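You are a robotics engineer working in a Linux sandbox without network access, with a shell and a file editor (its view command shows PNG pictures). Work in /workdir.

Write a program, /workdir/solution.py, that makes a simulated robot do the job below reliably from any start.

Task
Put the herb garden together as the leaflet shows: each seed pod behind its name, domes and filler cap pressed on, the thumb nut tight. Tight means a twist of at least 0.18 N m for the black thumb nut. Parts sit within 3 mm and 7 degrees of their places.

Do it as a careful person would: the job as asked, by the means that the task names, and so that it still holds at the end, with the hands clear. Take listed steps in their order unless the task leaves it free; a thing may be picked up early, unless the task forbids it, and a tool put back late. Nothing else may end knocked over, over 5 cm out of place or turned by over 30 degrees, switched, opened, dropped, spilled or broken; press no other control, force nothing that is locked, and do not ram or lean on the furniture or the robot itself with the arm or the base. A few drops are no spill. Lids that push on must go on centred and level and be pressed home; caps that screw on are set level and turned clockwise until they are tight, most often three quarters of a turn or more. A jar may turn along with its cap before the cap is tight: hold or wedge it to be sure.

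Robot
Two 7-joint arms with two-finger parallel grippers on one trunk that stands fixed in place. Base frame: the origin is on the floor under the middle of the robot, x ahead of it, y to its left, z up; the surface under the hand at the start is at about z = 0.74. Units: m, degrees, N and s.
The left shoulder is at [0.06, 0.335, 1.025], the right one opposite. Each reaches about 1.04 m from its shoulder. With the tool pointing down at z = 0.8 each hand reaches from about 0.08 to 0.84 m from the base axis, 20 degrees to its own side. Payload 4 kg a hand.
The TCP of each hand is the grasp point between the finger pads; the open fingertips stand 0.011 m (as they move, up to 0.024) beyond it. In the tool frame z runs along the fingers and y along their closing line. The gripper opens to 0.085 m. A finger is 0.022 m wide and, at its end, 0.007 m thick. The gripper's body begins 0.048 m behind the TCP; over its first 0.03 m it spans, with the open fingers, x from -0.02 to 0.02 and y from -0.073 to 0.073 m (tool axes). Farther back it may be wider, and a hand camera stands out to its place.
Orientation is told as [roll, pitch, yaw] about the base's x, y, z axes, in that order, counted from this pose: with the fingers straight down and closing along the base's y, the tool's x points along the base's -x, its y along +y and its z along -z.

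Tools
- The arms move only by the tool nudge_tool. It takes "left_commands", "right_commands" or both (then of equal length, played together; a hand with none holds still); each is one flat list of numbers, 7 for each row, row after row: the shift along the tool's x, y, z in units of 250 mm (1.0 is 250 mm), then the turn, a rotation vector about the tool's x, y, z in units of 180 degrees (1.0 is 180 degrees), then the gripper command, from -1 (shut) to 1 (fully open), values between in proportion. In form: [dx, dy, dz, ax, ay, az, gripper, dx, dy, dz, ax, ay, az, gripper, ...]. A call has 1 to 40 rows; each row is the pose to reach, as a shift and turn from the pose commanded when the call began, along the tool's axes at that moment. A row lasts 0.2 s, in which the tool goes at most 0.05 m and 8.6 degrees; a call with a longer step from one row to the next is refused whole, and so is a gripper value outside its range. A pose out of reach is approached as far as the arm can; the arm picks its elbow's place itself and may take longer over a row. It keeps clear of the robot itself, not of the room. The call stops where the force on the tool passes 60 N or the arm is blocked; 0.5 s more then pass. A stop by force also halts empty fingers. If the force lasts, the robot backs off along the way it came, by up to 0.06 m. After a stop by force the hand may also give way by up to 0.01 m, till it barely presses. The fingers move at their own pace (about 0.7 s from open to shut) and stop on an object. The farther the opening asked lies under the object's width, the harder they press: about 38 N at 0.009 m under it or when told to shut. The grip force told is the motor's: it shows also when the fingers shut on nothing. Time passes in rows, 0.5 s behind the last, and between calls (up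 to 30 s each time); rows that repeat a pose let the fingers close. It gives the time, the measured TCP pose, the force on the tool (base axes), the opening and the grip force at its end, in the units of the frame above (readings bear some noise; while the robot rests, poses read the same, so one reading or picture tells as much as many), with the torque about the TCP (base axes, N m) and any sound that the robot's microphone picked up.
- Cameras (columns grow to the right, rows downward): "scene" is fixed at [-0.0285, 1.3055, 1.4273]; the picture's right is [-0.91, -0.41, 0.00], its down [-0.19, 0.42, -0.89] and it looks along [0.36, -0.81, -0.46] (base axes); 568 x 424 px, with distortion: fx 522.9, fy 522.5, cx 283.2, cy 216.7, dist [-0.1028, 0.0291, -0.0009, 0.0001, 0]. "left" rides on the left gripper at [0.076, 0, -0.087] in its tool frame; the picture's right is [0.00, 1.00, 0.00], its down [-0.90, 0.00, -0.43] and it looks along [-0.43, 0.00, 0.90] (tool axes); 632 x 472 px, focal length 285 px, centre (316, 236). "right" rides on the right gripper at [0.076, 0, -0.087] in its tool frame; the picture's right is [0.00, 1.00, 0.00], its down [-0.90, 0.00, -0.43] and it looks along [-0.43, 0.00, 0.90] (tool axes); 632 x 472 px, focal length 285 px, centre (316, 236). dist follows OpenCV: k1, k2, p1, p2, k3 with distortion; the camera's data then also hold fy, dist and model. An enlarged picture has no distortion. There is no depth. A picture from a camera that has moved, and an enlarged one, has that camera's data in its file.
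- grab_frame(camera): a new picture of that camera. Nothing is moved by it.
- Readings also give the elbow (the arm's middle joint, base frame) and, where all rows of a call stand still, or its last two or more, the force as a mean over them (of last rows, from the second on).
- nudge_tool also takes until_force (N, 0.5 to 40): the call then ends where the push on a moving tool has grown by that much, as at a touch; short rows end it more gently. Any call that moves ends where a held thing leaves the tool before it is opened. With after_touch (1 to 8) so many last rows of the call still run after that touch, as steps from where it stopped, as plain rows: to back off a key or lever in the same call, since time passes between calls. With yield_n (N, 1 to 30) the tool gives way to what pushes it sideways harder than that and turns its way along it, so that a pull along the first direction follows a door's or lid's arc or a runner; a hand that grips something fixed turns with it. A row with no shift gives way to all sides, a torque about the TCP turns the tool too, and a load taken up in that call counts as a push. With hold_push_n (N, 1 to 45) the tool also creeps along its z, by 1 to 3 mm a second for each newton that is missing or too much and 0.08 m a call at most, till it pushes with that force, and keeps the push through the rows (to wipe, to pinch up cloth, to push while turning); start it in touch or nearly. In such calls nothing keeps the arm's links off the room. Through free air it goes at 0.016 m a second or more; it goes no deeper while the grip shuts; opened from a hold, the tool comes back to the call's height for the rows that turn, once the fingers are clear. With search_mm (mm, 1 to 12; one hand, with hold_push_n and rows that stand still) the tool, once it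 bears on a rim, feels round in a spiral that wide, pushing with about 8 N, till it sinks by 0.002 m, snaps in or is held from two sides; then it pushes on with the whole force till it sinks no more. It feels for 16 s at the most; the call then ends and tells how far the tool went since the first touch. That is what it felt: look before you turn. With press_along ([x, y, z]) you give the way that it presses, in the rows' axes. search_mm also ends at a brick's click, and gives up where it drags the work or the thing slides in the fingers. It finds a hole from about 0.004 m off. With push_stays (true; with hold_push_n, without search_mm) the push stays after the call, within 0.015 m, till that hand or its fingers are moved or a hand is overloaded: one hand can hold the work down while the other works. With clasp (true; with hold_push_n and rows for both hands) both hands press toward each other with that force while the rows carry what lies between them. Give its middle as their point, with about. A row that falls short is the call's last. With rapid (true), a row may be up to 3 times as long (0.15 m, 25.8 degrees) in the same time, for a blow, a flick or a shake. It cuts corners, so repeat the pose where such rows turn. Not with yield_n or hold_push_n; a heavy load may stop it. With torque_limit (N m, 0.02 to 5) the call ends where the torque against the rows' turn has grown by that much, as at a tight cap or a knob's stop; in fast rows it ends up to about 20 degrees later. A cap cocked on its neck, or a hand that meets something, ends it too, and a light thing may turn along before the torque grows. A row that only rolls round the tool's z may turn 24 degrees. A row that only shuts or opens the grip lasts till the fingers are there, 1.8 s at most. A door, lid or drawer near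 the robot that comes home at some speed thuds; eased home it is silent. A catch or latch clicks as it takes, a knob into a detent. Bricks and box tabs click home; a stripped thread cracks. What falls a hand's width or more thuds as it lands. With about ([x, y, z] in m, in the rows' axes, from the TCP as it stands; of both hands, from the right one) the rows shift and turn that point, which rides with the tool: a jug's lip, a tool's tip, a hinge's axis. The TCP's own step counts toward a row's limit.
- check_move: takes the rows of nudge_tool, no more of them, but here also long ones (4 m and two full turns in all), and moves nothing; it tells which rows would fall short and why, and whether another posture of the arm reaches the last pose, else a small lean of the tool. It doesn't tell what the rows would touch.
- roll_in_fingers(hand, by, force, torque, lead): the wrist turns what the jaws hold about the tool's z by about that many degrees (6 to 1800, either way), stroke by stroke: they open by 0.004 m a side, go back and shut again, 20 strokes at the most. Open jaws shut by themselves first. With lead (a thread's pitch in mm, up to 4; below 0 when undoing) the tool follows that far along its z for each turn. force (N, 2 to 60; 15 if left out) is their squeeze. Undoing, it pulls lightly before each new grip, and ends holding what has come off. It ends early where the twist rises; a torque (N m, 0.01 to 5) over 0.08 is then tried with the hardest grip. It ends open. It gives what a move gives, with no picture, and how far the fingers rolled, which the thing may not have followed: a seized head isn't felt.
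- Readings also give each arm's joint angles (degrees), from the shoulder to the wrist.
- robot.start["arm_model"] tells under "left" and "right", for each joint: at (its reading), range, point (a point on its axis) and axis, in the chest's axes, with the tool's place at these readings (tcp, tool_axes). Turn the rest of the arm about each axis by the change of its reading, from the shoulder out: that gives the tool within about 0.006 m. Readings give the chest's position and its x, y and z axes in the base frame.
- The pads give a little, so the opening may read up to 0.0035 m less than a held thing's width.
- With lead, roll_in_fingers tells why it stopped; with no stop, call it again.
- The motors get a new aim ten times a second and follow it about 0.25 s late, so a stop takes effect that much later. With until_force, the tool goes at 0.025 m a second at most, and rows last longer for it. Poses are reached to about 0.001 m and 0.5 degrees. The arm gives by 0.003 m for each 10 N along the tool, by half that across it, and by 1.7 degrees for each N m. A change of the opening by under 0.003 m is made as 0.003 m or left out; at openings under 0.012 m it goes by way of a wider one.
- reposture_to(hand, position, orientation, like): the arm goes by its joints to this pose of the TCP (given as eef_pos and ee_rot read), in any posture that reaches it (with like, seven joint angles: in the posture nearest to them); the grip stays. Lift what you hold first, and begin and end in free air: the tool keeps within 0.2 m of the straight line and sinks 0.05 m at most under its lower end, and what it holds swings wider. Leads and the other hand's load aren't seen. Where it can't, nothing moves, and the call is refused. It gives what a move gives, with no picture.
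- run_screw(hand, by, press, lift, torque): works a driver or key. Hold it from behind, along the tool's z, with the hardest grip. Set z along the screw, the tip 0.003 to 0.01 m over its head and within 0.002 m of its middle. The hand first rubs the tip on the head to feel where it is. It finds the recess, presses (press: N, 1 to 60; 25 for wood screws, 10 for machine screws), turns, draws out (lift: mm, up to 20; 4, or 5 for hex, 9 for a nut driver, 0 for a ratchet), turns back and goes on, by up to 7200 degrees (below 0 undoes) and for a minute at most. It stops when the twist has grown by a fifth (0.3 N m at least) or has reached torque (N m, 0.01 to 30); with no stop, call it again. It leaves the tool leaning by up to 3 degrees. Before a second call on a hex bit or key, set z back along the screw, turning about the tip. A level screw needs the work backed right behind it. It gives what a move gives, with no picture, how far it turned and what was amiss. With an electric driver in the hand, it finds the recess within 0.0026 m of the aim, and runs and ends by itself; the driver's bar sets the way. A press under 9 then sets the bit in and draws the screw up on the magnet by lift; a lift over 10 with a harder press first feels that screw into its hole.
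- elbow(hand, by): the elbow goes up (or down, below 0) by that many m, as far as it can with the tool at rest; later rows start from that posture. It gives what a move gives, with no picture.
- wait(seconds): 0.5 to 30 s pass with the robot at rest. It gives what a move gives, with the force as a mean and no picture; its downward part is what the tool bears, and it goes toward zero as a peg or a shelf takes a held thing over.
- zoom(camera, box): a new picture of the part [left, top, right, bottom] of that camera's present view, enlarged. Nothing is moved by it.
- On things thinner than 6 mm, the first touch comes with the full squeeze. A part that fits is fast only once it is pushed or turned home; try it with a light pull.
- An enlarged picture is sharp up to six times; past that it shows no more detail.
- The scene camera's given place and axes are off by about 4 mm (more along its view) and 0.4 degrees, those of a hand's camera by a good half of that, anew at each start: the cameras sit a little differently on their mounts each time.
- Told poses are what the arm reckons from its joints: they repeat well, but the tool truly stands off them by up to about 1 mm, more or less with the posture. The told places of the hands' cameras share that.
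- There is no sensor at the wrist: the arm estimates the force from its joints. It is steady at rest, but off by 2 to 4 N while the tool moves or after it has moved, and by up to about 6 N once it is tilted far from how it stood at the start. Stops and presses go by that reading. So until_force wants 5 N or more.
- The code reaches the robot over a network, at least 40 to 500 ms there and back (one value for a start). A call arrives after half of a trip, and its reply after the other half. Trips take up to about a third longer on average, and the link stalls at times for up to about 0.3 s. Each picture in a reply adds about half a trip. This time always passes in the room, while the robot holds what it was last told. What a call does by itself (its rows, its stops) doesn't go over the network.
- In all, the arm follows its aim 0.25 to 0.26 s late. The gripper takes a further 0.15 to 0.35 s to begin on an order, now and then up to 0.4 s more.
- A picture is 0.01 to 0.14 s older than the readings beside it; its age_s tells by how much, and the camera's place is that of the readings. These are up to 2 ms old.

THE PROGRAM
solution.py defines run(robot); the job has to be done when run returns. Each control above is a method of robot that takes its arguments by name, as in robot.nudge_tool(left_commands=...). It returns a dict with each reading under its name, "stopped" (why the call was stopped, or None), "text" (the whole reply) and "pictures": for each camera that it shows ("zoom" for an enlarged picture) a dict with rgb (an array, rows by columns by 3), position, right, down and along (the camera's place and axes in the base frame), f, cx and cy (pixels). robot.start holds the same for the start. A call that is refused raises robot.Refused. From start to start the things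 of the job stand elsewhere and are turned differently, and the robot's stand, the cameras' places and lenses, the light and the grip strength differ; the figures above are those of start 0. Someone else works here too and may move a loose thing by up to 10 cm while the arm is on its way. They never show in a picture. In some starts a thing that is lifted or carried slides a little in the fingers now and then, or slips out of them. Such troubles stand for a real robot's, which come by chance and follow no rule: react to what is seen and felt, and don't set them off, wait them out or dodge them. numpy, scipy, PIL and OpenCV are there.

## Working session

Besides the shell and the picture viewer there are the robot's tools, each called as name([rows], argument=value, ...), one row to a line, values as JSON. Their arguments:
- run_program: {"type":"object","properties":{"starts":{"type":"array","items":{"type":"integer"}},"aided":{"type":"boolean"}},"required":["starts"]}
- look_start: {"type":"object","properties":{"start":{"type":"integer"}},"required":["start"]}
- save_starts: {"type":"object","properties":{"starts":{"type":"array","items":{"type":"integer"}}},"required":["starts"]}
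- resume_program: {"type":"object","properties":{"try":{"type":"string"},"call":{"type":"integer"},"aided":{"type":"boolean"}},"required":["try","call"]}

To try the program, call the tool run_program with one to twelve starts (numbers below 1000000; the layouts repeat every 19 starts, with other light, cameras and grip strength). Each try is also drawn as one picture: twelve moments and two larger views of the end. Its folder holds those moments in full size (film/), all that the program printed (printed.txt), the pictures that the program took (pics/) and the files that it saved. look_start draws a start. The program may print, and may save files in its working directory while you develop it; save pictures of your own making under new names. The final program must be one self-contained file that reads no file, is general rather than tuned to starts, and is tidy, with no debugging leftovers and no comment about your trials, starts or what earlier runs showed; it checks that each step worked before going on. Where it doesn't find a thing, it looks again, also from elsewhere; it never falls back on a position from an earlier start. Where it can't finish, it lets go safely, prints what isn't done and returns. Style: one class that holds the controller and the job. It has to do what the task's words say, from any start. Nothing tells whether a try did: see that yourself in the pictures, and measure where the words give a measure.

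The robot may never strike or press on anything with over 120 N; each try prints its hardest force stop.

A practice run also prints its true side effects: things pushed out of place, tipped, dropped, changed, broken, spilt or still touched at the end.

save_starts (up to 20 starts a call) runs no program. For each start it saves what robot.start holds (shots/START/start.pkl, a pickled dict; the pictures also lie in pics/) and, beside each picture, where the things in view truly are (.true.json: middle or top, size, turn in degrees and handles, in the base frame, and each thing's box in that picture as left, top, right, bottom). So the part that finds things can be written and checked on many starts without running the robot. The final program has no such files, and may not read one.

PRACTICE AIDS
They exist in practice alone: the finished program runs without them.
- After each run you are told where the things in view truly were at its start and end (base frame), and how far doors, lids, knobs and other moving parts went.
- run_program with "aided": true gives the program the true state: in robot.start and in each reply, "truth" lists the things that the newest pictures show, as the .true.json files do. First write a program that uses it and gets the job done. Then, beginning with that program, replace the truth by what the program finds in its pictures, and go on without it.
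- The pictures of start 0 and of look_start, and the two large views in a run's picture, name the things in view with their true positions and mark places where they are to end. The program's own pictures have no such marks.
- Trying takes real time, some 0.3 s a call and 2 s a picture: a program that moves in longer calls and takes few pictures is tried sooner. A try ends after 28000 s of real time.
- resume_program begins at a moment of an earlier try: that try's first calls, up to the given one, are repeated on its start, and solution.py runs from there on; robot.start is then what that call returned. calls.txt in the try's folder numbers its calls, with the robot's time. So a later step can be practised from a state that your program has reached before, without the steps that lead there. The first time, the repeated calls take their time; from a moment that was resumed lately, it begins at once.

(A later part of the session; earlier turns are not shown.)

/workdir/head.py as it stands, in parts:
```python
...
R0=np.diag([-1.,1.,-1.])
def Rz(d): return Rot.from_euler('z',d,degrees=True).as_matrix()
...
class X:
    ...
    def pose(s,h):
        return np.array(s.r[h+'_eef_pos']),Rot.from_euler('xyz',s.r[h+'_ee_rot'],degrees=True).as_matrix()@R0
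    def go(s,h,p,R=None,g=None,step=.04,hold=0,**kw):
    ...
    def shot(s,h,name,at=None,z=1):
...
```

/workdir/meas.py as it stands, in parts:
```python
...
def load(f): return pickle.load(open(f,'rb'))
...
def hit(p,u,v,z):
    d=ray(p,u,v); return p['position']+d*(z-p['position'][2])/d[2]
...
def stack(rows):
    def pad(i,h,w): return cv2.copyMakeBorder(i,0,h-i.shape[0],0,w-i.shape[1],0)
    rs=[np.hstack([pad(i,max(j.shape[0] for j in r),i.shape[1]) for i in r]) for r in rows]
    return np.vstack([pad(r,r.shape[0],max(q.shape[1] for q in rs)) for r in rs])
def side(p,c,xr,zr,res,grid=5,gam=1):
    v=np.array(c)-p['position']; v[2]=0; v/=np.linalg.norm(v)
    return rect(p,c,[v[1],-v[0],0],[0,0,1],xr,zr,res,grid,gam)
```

View /workdir/v/a.png

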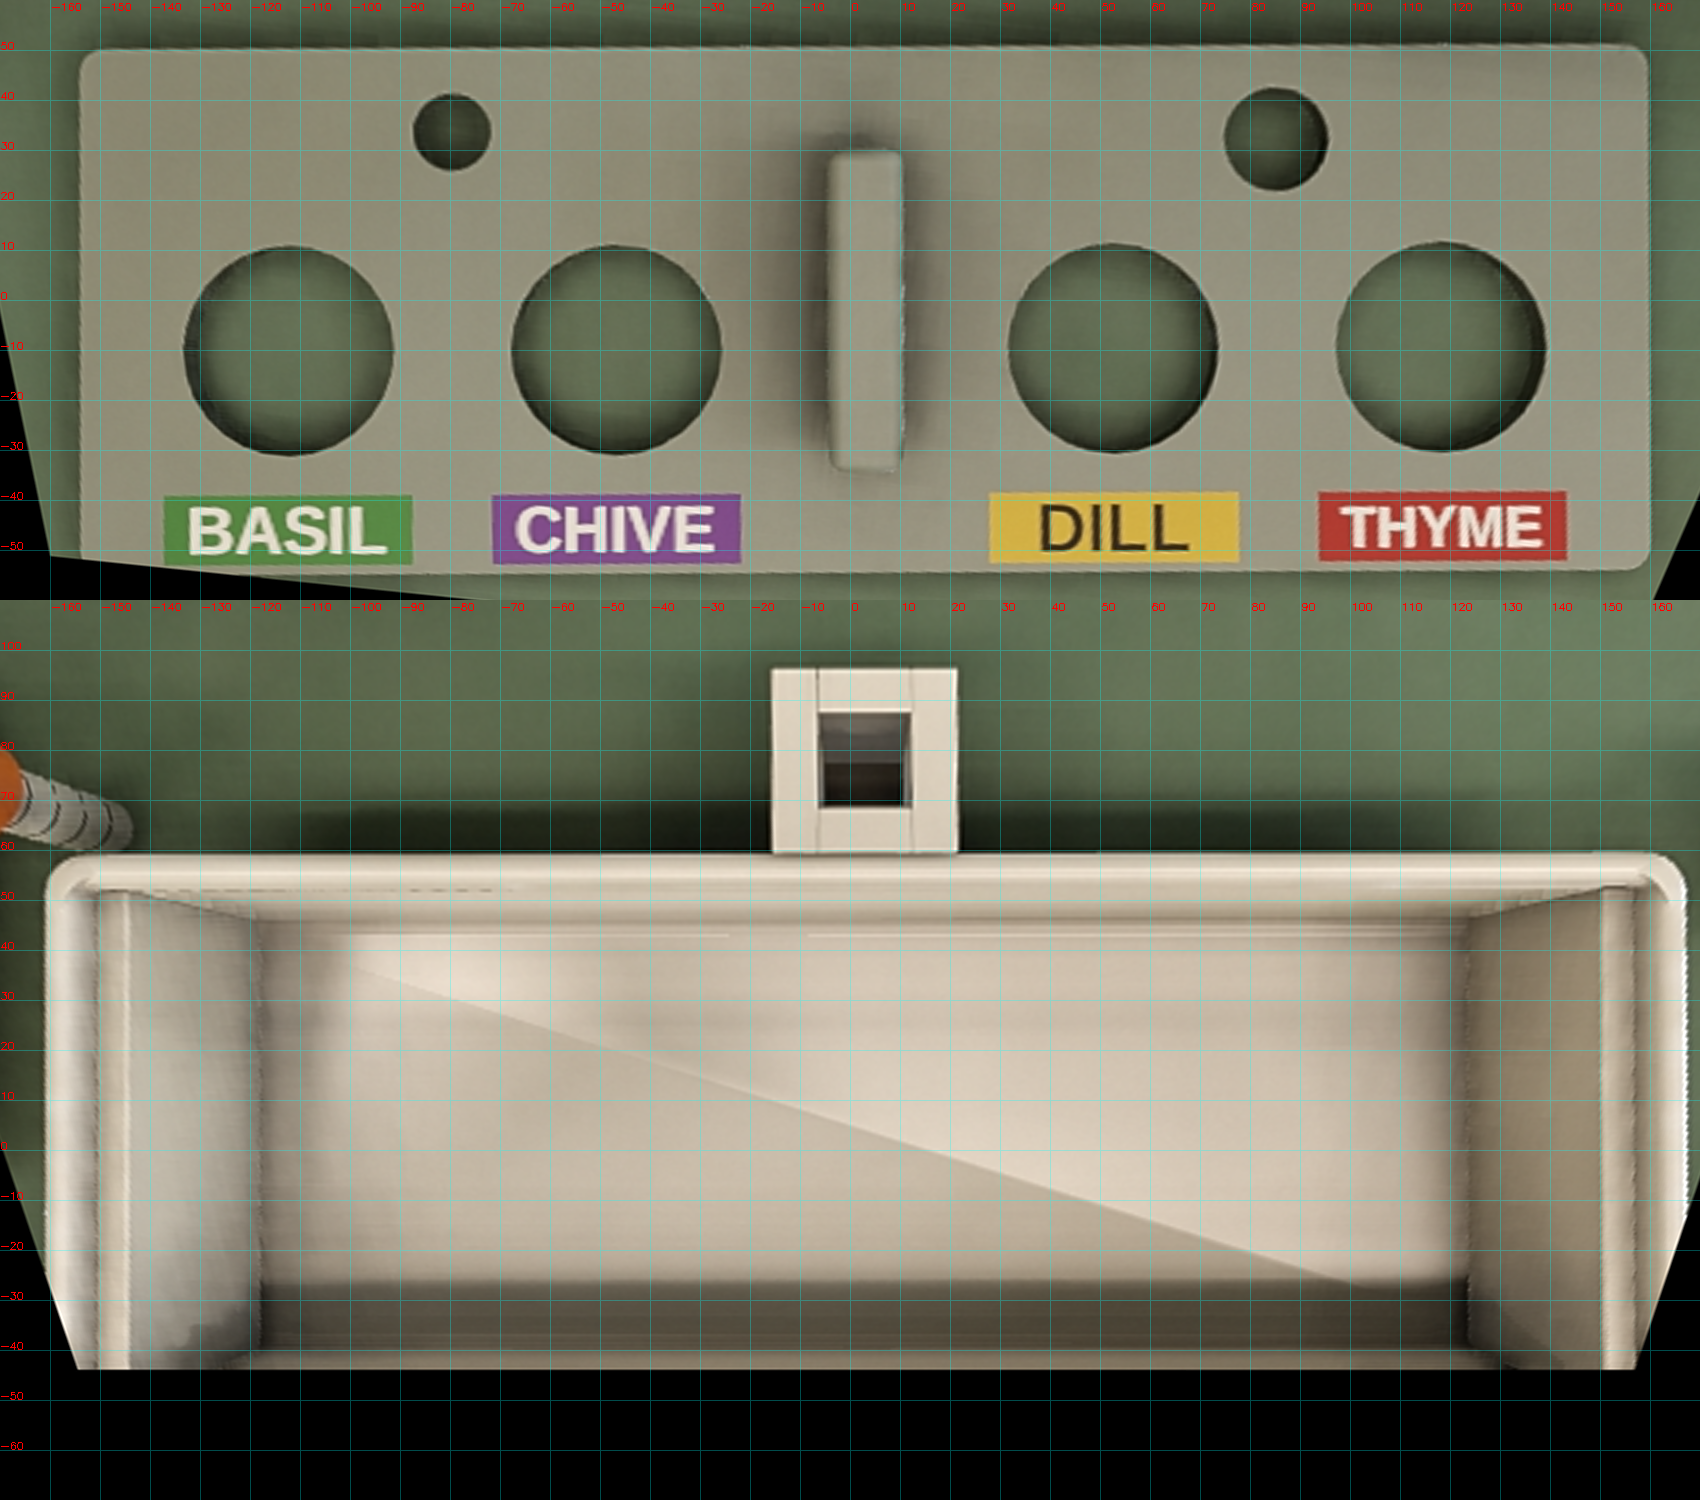

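View /workdir/v/b.png

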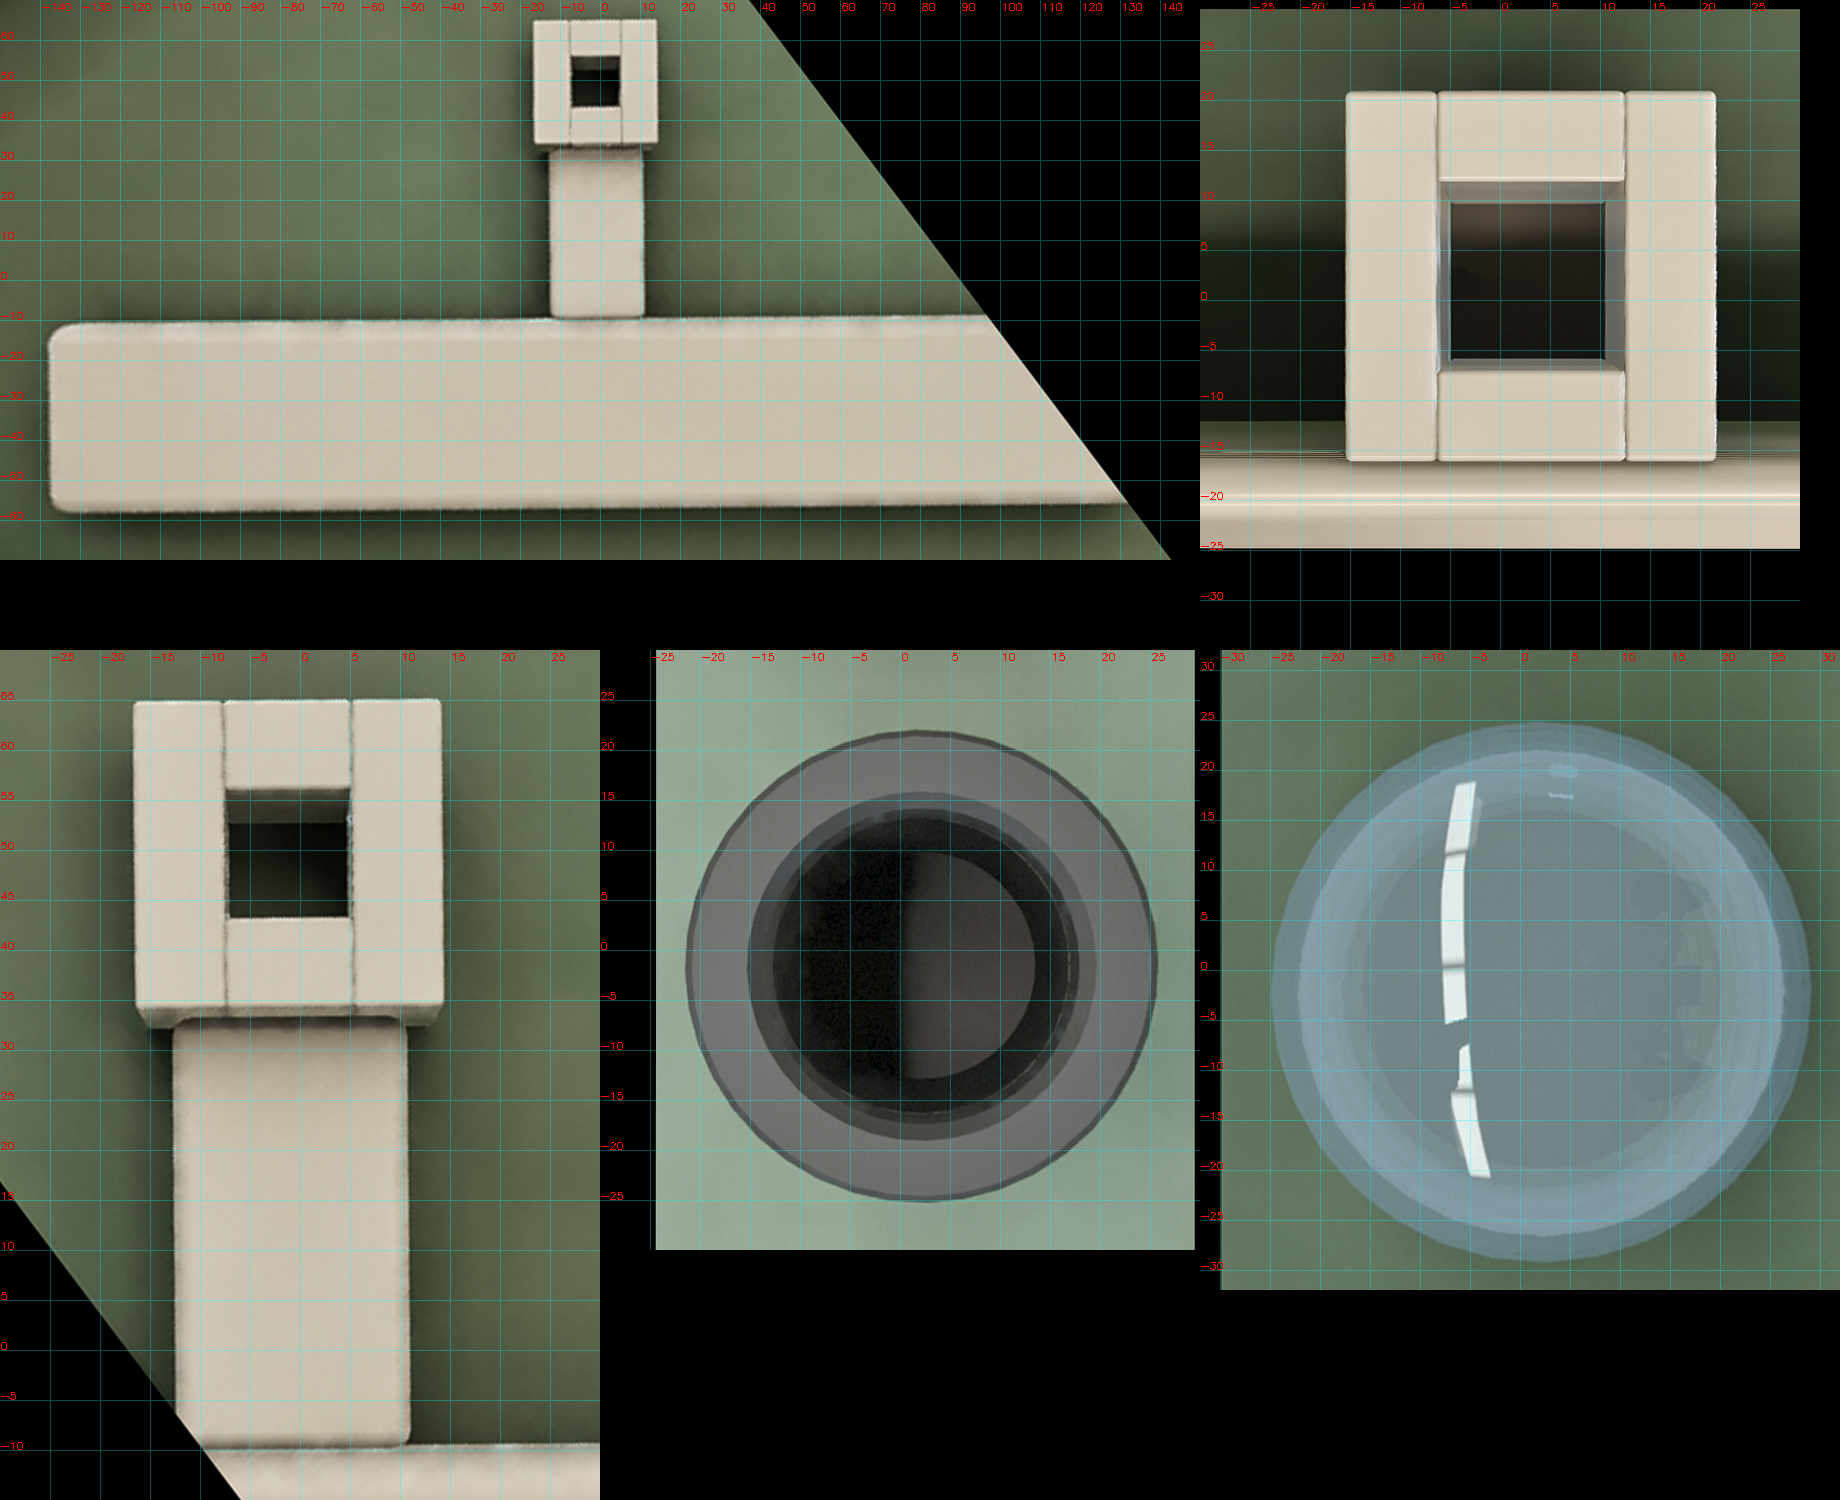

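```bash
cd /workdir; python3 -c "
from meas import *
R='runs/003_start3/'
a=side(load(R+'bas_b.pkl'),[.607,-.2,.74],(-30,30),(-10,75),.15,5,.5)
b=side(load(R+'pod_b.pkl'),[.706,-.251,.74],(-25,25),(-10,75),.15,5,.6)
c=side(load(R+'dip_b.pkl'),[.623,.239,.74],(-20,20),(-10,80),.15,5,.8)
d=side(load('runs/003_start3/s2.pkl'),[.546,-.373,.74],(-40,40),(-15,55),.15,5,.8)
e=side(load(R+'post_a.pkl'),[.62,.295,.9],(-15,15),(-30,35),.1,5,.8)
p=load(R+'s1.pkl')
cap=hit(p,140,210,.74);nut=hit(p,260,293,.74);print(cap,nut)
f=side(p,cap,(-25,25),(-10,45),.1,5,.8);g=side(p,nut,(-25,25),(-10,45),.1,5,.6)
import json,PIL.Image as I
q=json.load(open('runs/002_start3/pics/005_zoom.json'));q={k:np.array(v) for k,v in q.items()};q['rgb']=np.array(I.open('runs/002_start3/z4.png'))
h=side(q,[.62,.295,.88],(-20,20),(-5,55),.1,5)
q=load(R+'cap_a.pkl'); print(hit(q,332,192,.76),hit(q,263,420,.77))
cv2.imwrite('v/a.png',stack([[a,b,c,d],[e,h,f,g]]))
"
```

```text
[0.48676404 0.2412262  0.74      ] [0.4294454  0.26137024 0.74      ]
[0.4193373  0.26800489 0.76      ] [0.47311143 0.25019265 0.77      ]
```

View /workdir/v/a.png

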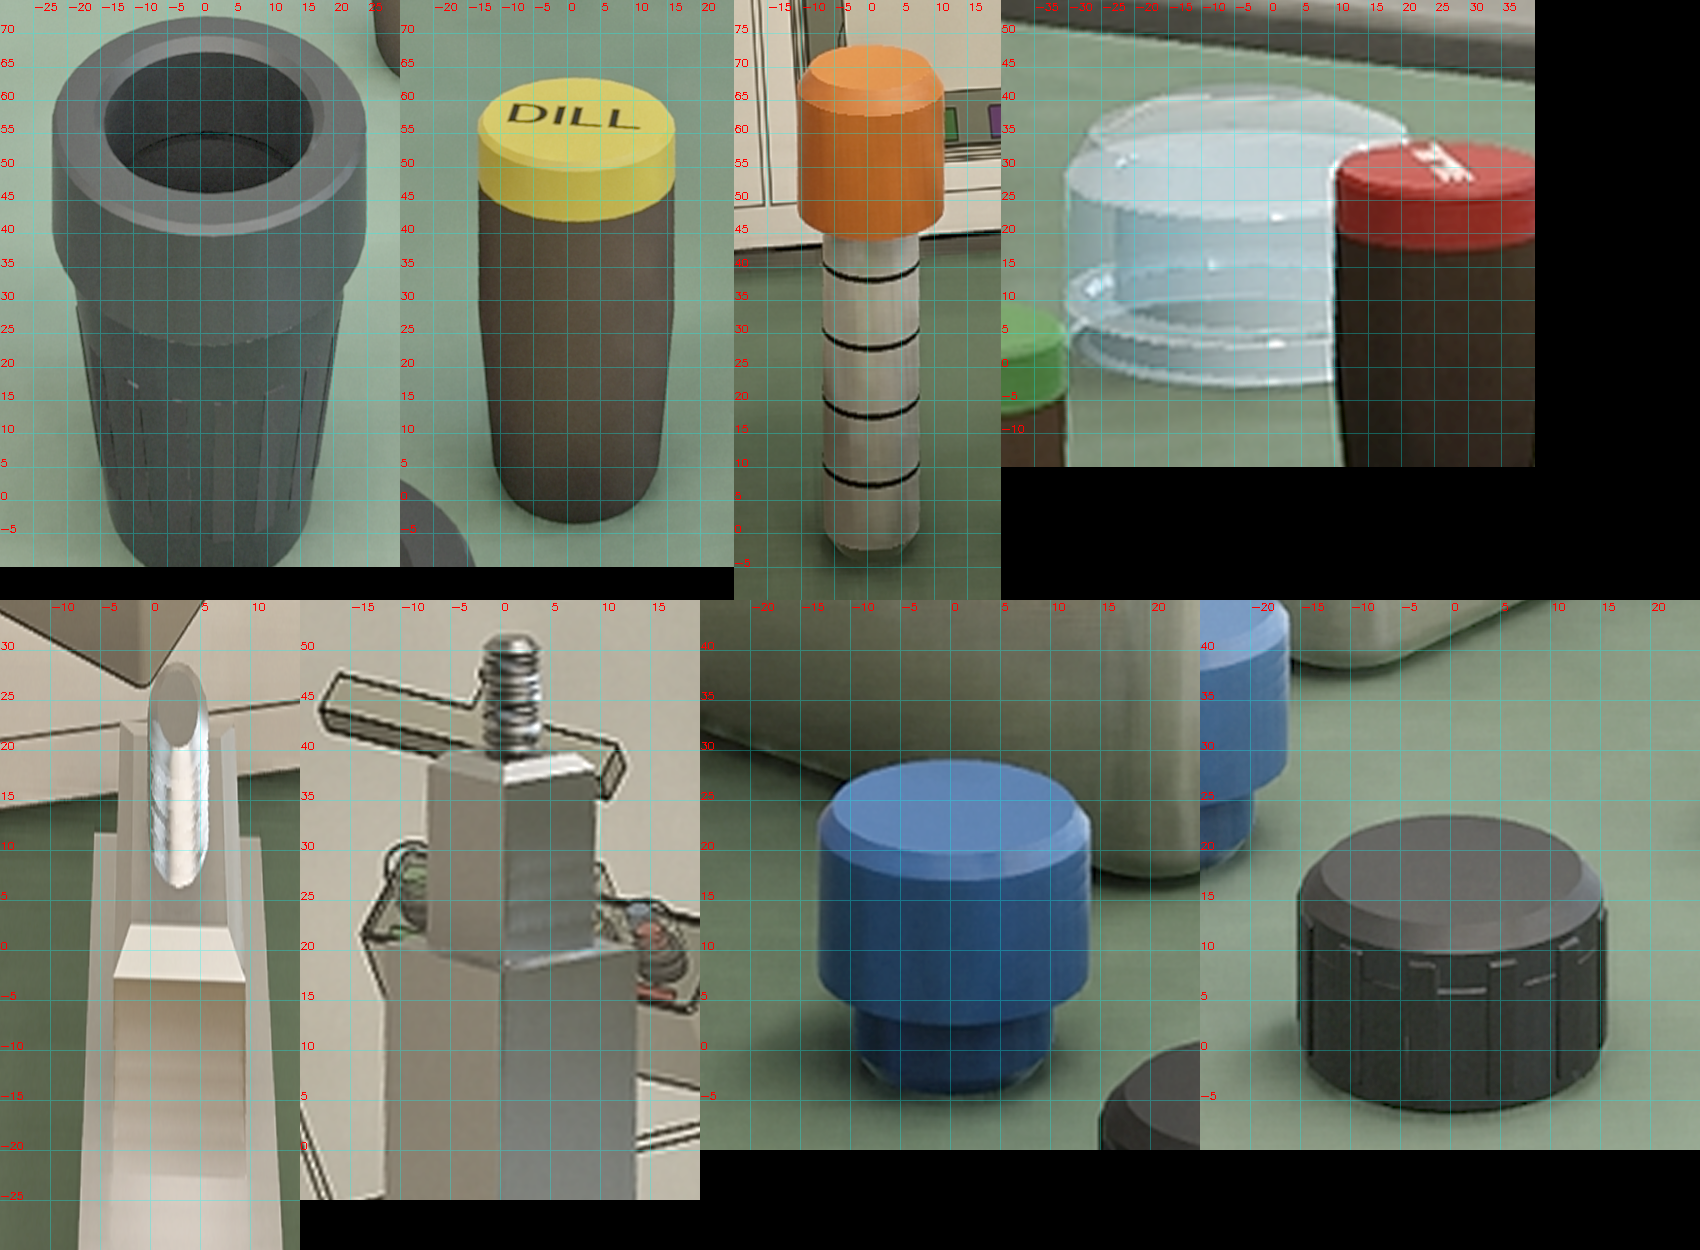

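```bash
cd /workdir; cat >> head.py <<'EOF'
    def fine(s,h,p,R,n=2,**kw):
        s.go(h,p,R,**kw)
        for i in range(n):
            pm,Rm=s.pose(h); pc,Rc=s.cmd[h]
            s.go(h,pc+(np.array(p)-pm),R@Rm.T@Rc)
            print('   res',((s.pose(h)[0]-p)*1000).round(1),Rot.from_matrix(s.pose(h)[1]@R.T).as_rotvec(degrees=True).round(2))
    def rel(s,h,d,**kw): return s.go(h,s.cmd[h][0]+d,**kw)
    def grip(s,h,w): return s.rel(h,[0,0,0],g=max(-1,min(1,w/.085*2-1)))
    def say(s): print('  >>',[l for l in s.r['text'].split('\n') if not l.startswith(('left_','right_','chest','t:'))], s.r['left_eef_pos'],s.r['left_wrist_torque'],s.r['right_eef_pos'],s.r['right_wrist_torque'])
    def truth(s,k):
        for t in s.r.get('truth',[]):
            if any(q in t['name'] for q in k.split()): print('  T',t['name'],t['centre'],t['yaw'],t['tilt'],t['foot_top_z'])
    def scene(s,n,at,z=6):
        c=s.robot.start['pictures']['scene']; v=np.array(at)-c['position']
        u=c['cx']+c['f']*(v@c['right'])/(v@c['along']); w=c['cy']+c['f']*(v@c['down'])/(v@c['along'])
        r=s.robot.zoom(camera='scene',box=[int(u-284/z),int(w-212/z),int(u+284/z),int(w+212/z)]);p=r['pictures']['zoom']
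        s.r['truth']=r.get('truth',[])
        pickle.dump(p,open(n+'.pkl','wb')); cv2.imwrite(n+'.png',p['rgb'][:,:,::-1])
EOF
cat > e2.py <<'EOF'
def run(robot):
    x=X(robot); L='left'; Q='right'
    x.go(Q,[.45,-.35,1.05],R0)
    R=Rz(6.2)@R0
    x.go(L,[.394,.053,.85],R,g=-.1)
    x.fine(L,[.394,.053,.775],R)
    x.grip(L,.008); x.say()
    x.scene('a1',[.394,.053,.83],2.5)
    x.rel(L,[0,0,.09]); x.shot(L,'a2')
    x.go(L,[.5445,.045,.865],R0)
    x.fine(L,[.5445,.045,.845],R0); x.shot(L,'a3')
    x.scene('a4',[.5445,.045,.82],3); x.truth('deck trough')
    x.rel(L,[0,0,-.025],step=.002,until_force=8); x.say()
    x.scene('a5',[.5445,.045,.82],3); x.truth('deck trough')
    x.rel(L,[0,0,0],hold=10,hold_push_n=12,search_mm=4); x.say()
    x.cmd[L]=x.pose(L)
    x.grip(L,.04); x.rel(L,[0,0,.12])
    x.shot(L,'a6');x.scene('a7',[.5445,.045,.82],3); x.truth('deck trough')
    x.go(L,[.45,.35,1.05],R0)
    R=Rz(-90)@R0
    x.go(Q,[.607,-.2,.95],R,g=.6)
    x.fine(Q,[.607,-.2,.805],R,1)
    x.grip(Q,.044); x.rel(Q,[0,0,.1]); x.shot(Q,'a8')
    x.go(Q,[.5365,-.07,.905],R); x.shot(Q,'a9')
    x.go(Q,[.5365,-.07,.835],R)
    x.rel(Q,[0,0,-.03],step=.002,until_force=6); x.say()
    x.grip(Q,.06);x.rel(Q,[0,0,.1],g=.2)
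    x.go(Q,[.47,-.283,.93],R)
    x.fine(Q,[.47,-.283,.806],R,1)
    x.grip(Q,.027); x.rel(Q,[0,0,.12]); x.shot(Q,'b1')
    x.go(Q,[.5365,-.07,.926],R)
    x.go(Q,[.5365,-.07,.865],R)
    x.rel(Q,[0,0,-.03],step=.002,until_force=6); x.say()
    x.grip(Q,.045);x.rel(Q,[0,0,.1])
    x.scene('b2',[.5365,-.07,.82],6); x.truth('deck trough thyme basket')
    x.go(Q,[.546,-.373,.93],R,g=.8)
    x.fine(Q,[.546,-.373,.772],R,1)
    x.grip(Q,.052); x.rel(Q,[0,0,.13]); x.shot(Q,'b3')
    x.go(Q,[.5365,-.07,.9],R)
    x.fine(Q,[.5365,-.07,.868],R)
    x.rel(Q,[0,0,-.03],step=.002,until_force=6); x.say()
    x.scene('b4',[.5365,-.07,.82],6); x.truth('dome')
    for k in range(5):
        x.rel(Q,[0,0,-.002],hold=2); x.say()
    x.scene('b5',[.5365,-.07,.82],6); x.truth('dome')
EOF
cat head.py e2.py > solution.py
```

```text
(no output)
```

run_program(starts=[3], aided=true)

```text
start 3: the program ran to its end; ended at 102 s after 65 calls; force stops 0; side effects: herb dome is still touched; picture: runs/004_start3/film.png
truly, at the start (base frame, m): herb trough middle [0.563, 0.045, 0.776], turned -90.0 degrees; grey planter deck middle [0.394, 0.053, 0.755], turned -84.0 degrees; net basket middle [0.414, -0.497, 0.768], turned 133.0 degrees; green basil pod middle [0.488, -0.174, 0.767], turned -73.0 degrees; net basket middle [0.783, 0.015, 0.768], turned 66.0 degrees; purple chive pod middle [0.339, -0.206, 0.767], turned -31.0 degrees; net basket middle [0.769, -0.368, 0.768], turned 70.0 degrees; yellow dill pod middle [0.706, -0.251, 0.767], turned -107.0 degrees; net basket middle [0.607, -0.2, 0.768], turned -134.0 degrees; red thyme pod middle [0.47, -0.283, 0.767], turned 131.0 degrees; orange dipstick middle [0.623, 0.239, 0.775], turned -139.0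 degrees; lamp post middle [0.62, 0.295, 0.836], turned -90.0 degrees; white lamp hood middle [0.502, 0.483, 0.75], turned 143.0 degrees; clear dome middle [0.359, -0.314, 0.758], turned -65.0 degrees; clear dome middle [0.455, -0.368, 0.758], turned 50.0 degrees; clear dome middle [0.546, -0.373, 0.758], turned -101.0 degrees
truly, at the end (base frame, m): herb trough middle [0.564, 0.044, 0.776], turned -90.0 degrees; grey planter deck middle [0.545, 0.045, 0.819], turned -90.0 degrees; net basket middle [0.414, -0.497, 0.768], turned 133.0 degrees; green basil pod middle [0.488, -0.174, 0.767], turned -73.0 degrees; net basket middle [0.783, 0.015, 0.768], turned 66.0 degrees; purple chive pod middle [0.339, -0.206, 0.767], turned -31.0 degrees; net basket middle [0.769, -0.368, 0.768], turned 70.0 degrees; yellow dill pod middle [0.706, -0.251, 0.767], turned -107.0 degrees; net basket middle [0.537, -0.07, 0.798], turned -136.0 degrees; red thyme pod middle [0.537, -0.069, 0.813], turned 131.0 degrees; orange dipstick middle [0.623, 0.239, 0.775], turned -139.0 degrees; lamp post middle [0.62, 0.295, 0.836], turned -90.0 degrees; white lamp hood middle [0.502, 0.483, 0.75], turned 143.0 degrees; clear dome middle [0.359, -0.314, 0.758], turned -65.0 degrees; clear dome middle [0.455, -0.368, 0.758], turned 50.0 degrees; clear dome middle [0.537, -0.07, 0.837], turned -104.0 degrees
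by as much as was asked; the commanded pose now lies on the row's line, as far along as the tool got t 92.8 [] [19.9, 43.6, -15.2, 81.4, 12.4, 56.8, 51.8]
  >> ["right joints allow a turn about the tool's z of: [280.0, -150.0]", "stopped in row 13 (right hand): the force on the tool changed by as much as was asked; the commanded pose now lies on the row's line, as far along as the tool got"] [0.4494, 0.3494, 1.0497] [-0.2, -0.18, 0.03] [0.5367, -0.0696, 0.8498] [0.23, 0.09, 0.05]
  T clear dome [0.359, -0.314, 0.758] -65.0 0 [0.74, 0.776]
  T clear dome [0.455, -0.368, 0.758] 50.0 0 [0.74, 0.776]
  T clear dome [0.536, -0.07, 0.839] -104.0 1 [0.82, 0.857]
right to [ 0.5367 -0.0696  0.8478] err [0.3 0.  1.8] [0. 0. 0.] F [0.4, -0.9, 5.1] gap 0.054 17.8 None t 94.9 [] [20.0, 43.6, -15.2, 81.3, 12.4, 56.8, 51.8]
  >> ["right joints allow a turn about the tool's z of: [280.0, -150.0]"] [0.4493, 0.3494, 1.0497] [-0.2, -0.18, 0.03] [0.537, -0.0696, 0.8496] [0.18, 0.17, 0.03]
right to [ 0.5367 -0.0696  0.8458] err [0.5 0.  3.5] [-0.1 -0.1  0. ] F [-0.5, -1.5, 8.3] gap 0.054 17.1 None t 96.4 [] [20.0, 43.6, -15.1, 81.4, 12.5, 56.7, 51.7]
  >> ["right joints allow a turn about the tool's z of: [280.0, -150.0]"] [0.4493, 0.3494, 1.0497] [-0.18, -0.19, 0.04] [0.5372, -0.0696, 0.8493] [0.15, 0.18, 0.04]
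right to [ 0.5367 -0.0696  0.8438] err [ 0.6 -0.2  5.5] [-0.  -0.2  0. ] F [-0.4, -1.2, 11.4] gap 0.054 17.7 None t 97.9 [] [19.9, 43.6, -15.1, 81.5, 12.5, 56.4, 51.7]
  >> ["right joints allow a turn about the tool's z of: [280.0, -150.0]"] [0.4492, 0.3494, 1.0497] [-0.17, -0.2, 0.03] [0.5373, -0.0698, 0.8493] [0.17, 0.18, 0.05]
right to [ 0.5367 -0.0696  0.8418] err [ 0.8 -0.2  7.3] [ 0.1 -0.2 -0. ] F [-0.8, -1.4, 12.9] gap 0.054 17.8 None t 99.4 [] [19.9, 43.6, -15.1, 81.5, 12.5, 56.4, 51.8]
  >> ["right joints allow a turn about the tool's z of: [280.0, -150.0]"] [0.4492, 0.3494, 1.0498] [-0.18, -0.21, 0.02] [0.5375, -0.0698, 0.8491] [0.16, 0.2, 0.04]
right to [ 0.5367 -0.0696  0.8398] err [0.3 0.  8.2] [ 0.1 -0.3 -0. ] F [-1.3, -1.7, 15.6] gap 0.054 17.3 None t 100.9 [] [19.9, 43.6, -15.1, 81.7, 12.6, 56.2, 51.7]
  >> ["right joints allow a turn about the tool's z of: [280.0, -150.0]", 'heard: snap'] [0.4491, 0.3494, 1.0498] [-0.19, -0.2, 0.03] [0.537, -0.0696, 0.848] [0.08, 0.21, 0.05]
  T clear dome [0.359, -0.314, 0.758] -65.0 0 [0.74, 0.776]
  T clear dome [0.455, -0.368, 0.758] 50.0 0 [0.74, 0.776]
  T clear dome [0.537, -0.07, 0.837] -104.0 0 [0.819, 0.855]
```

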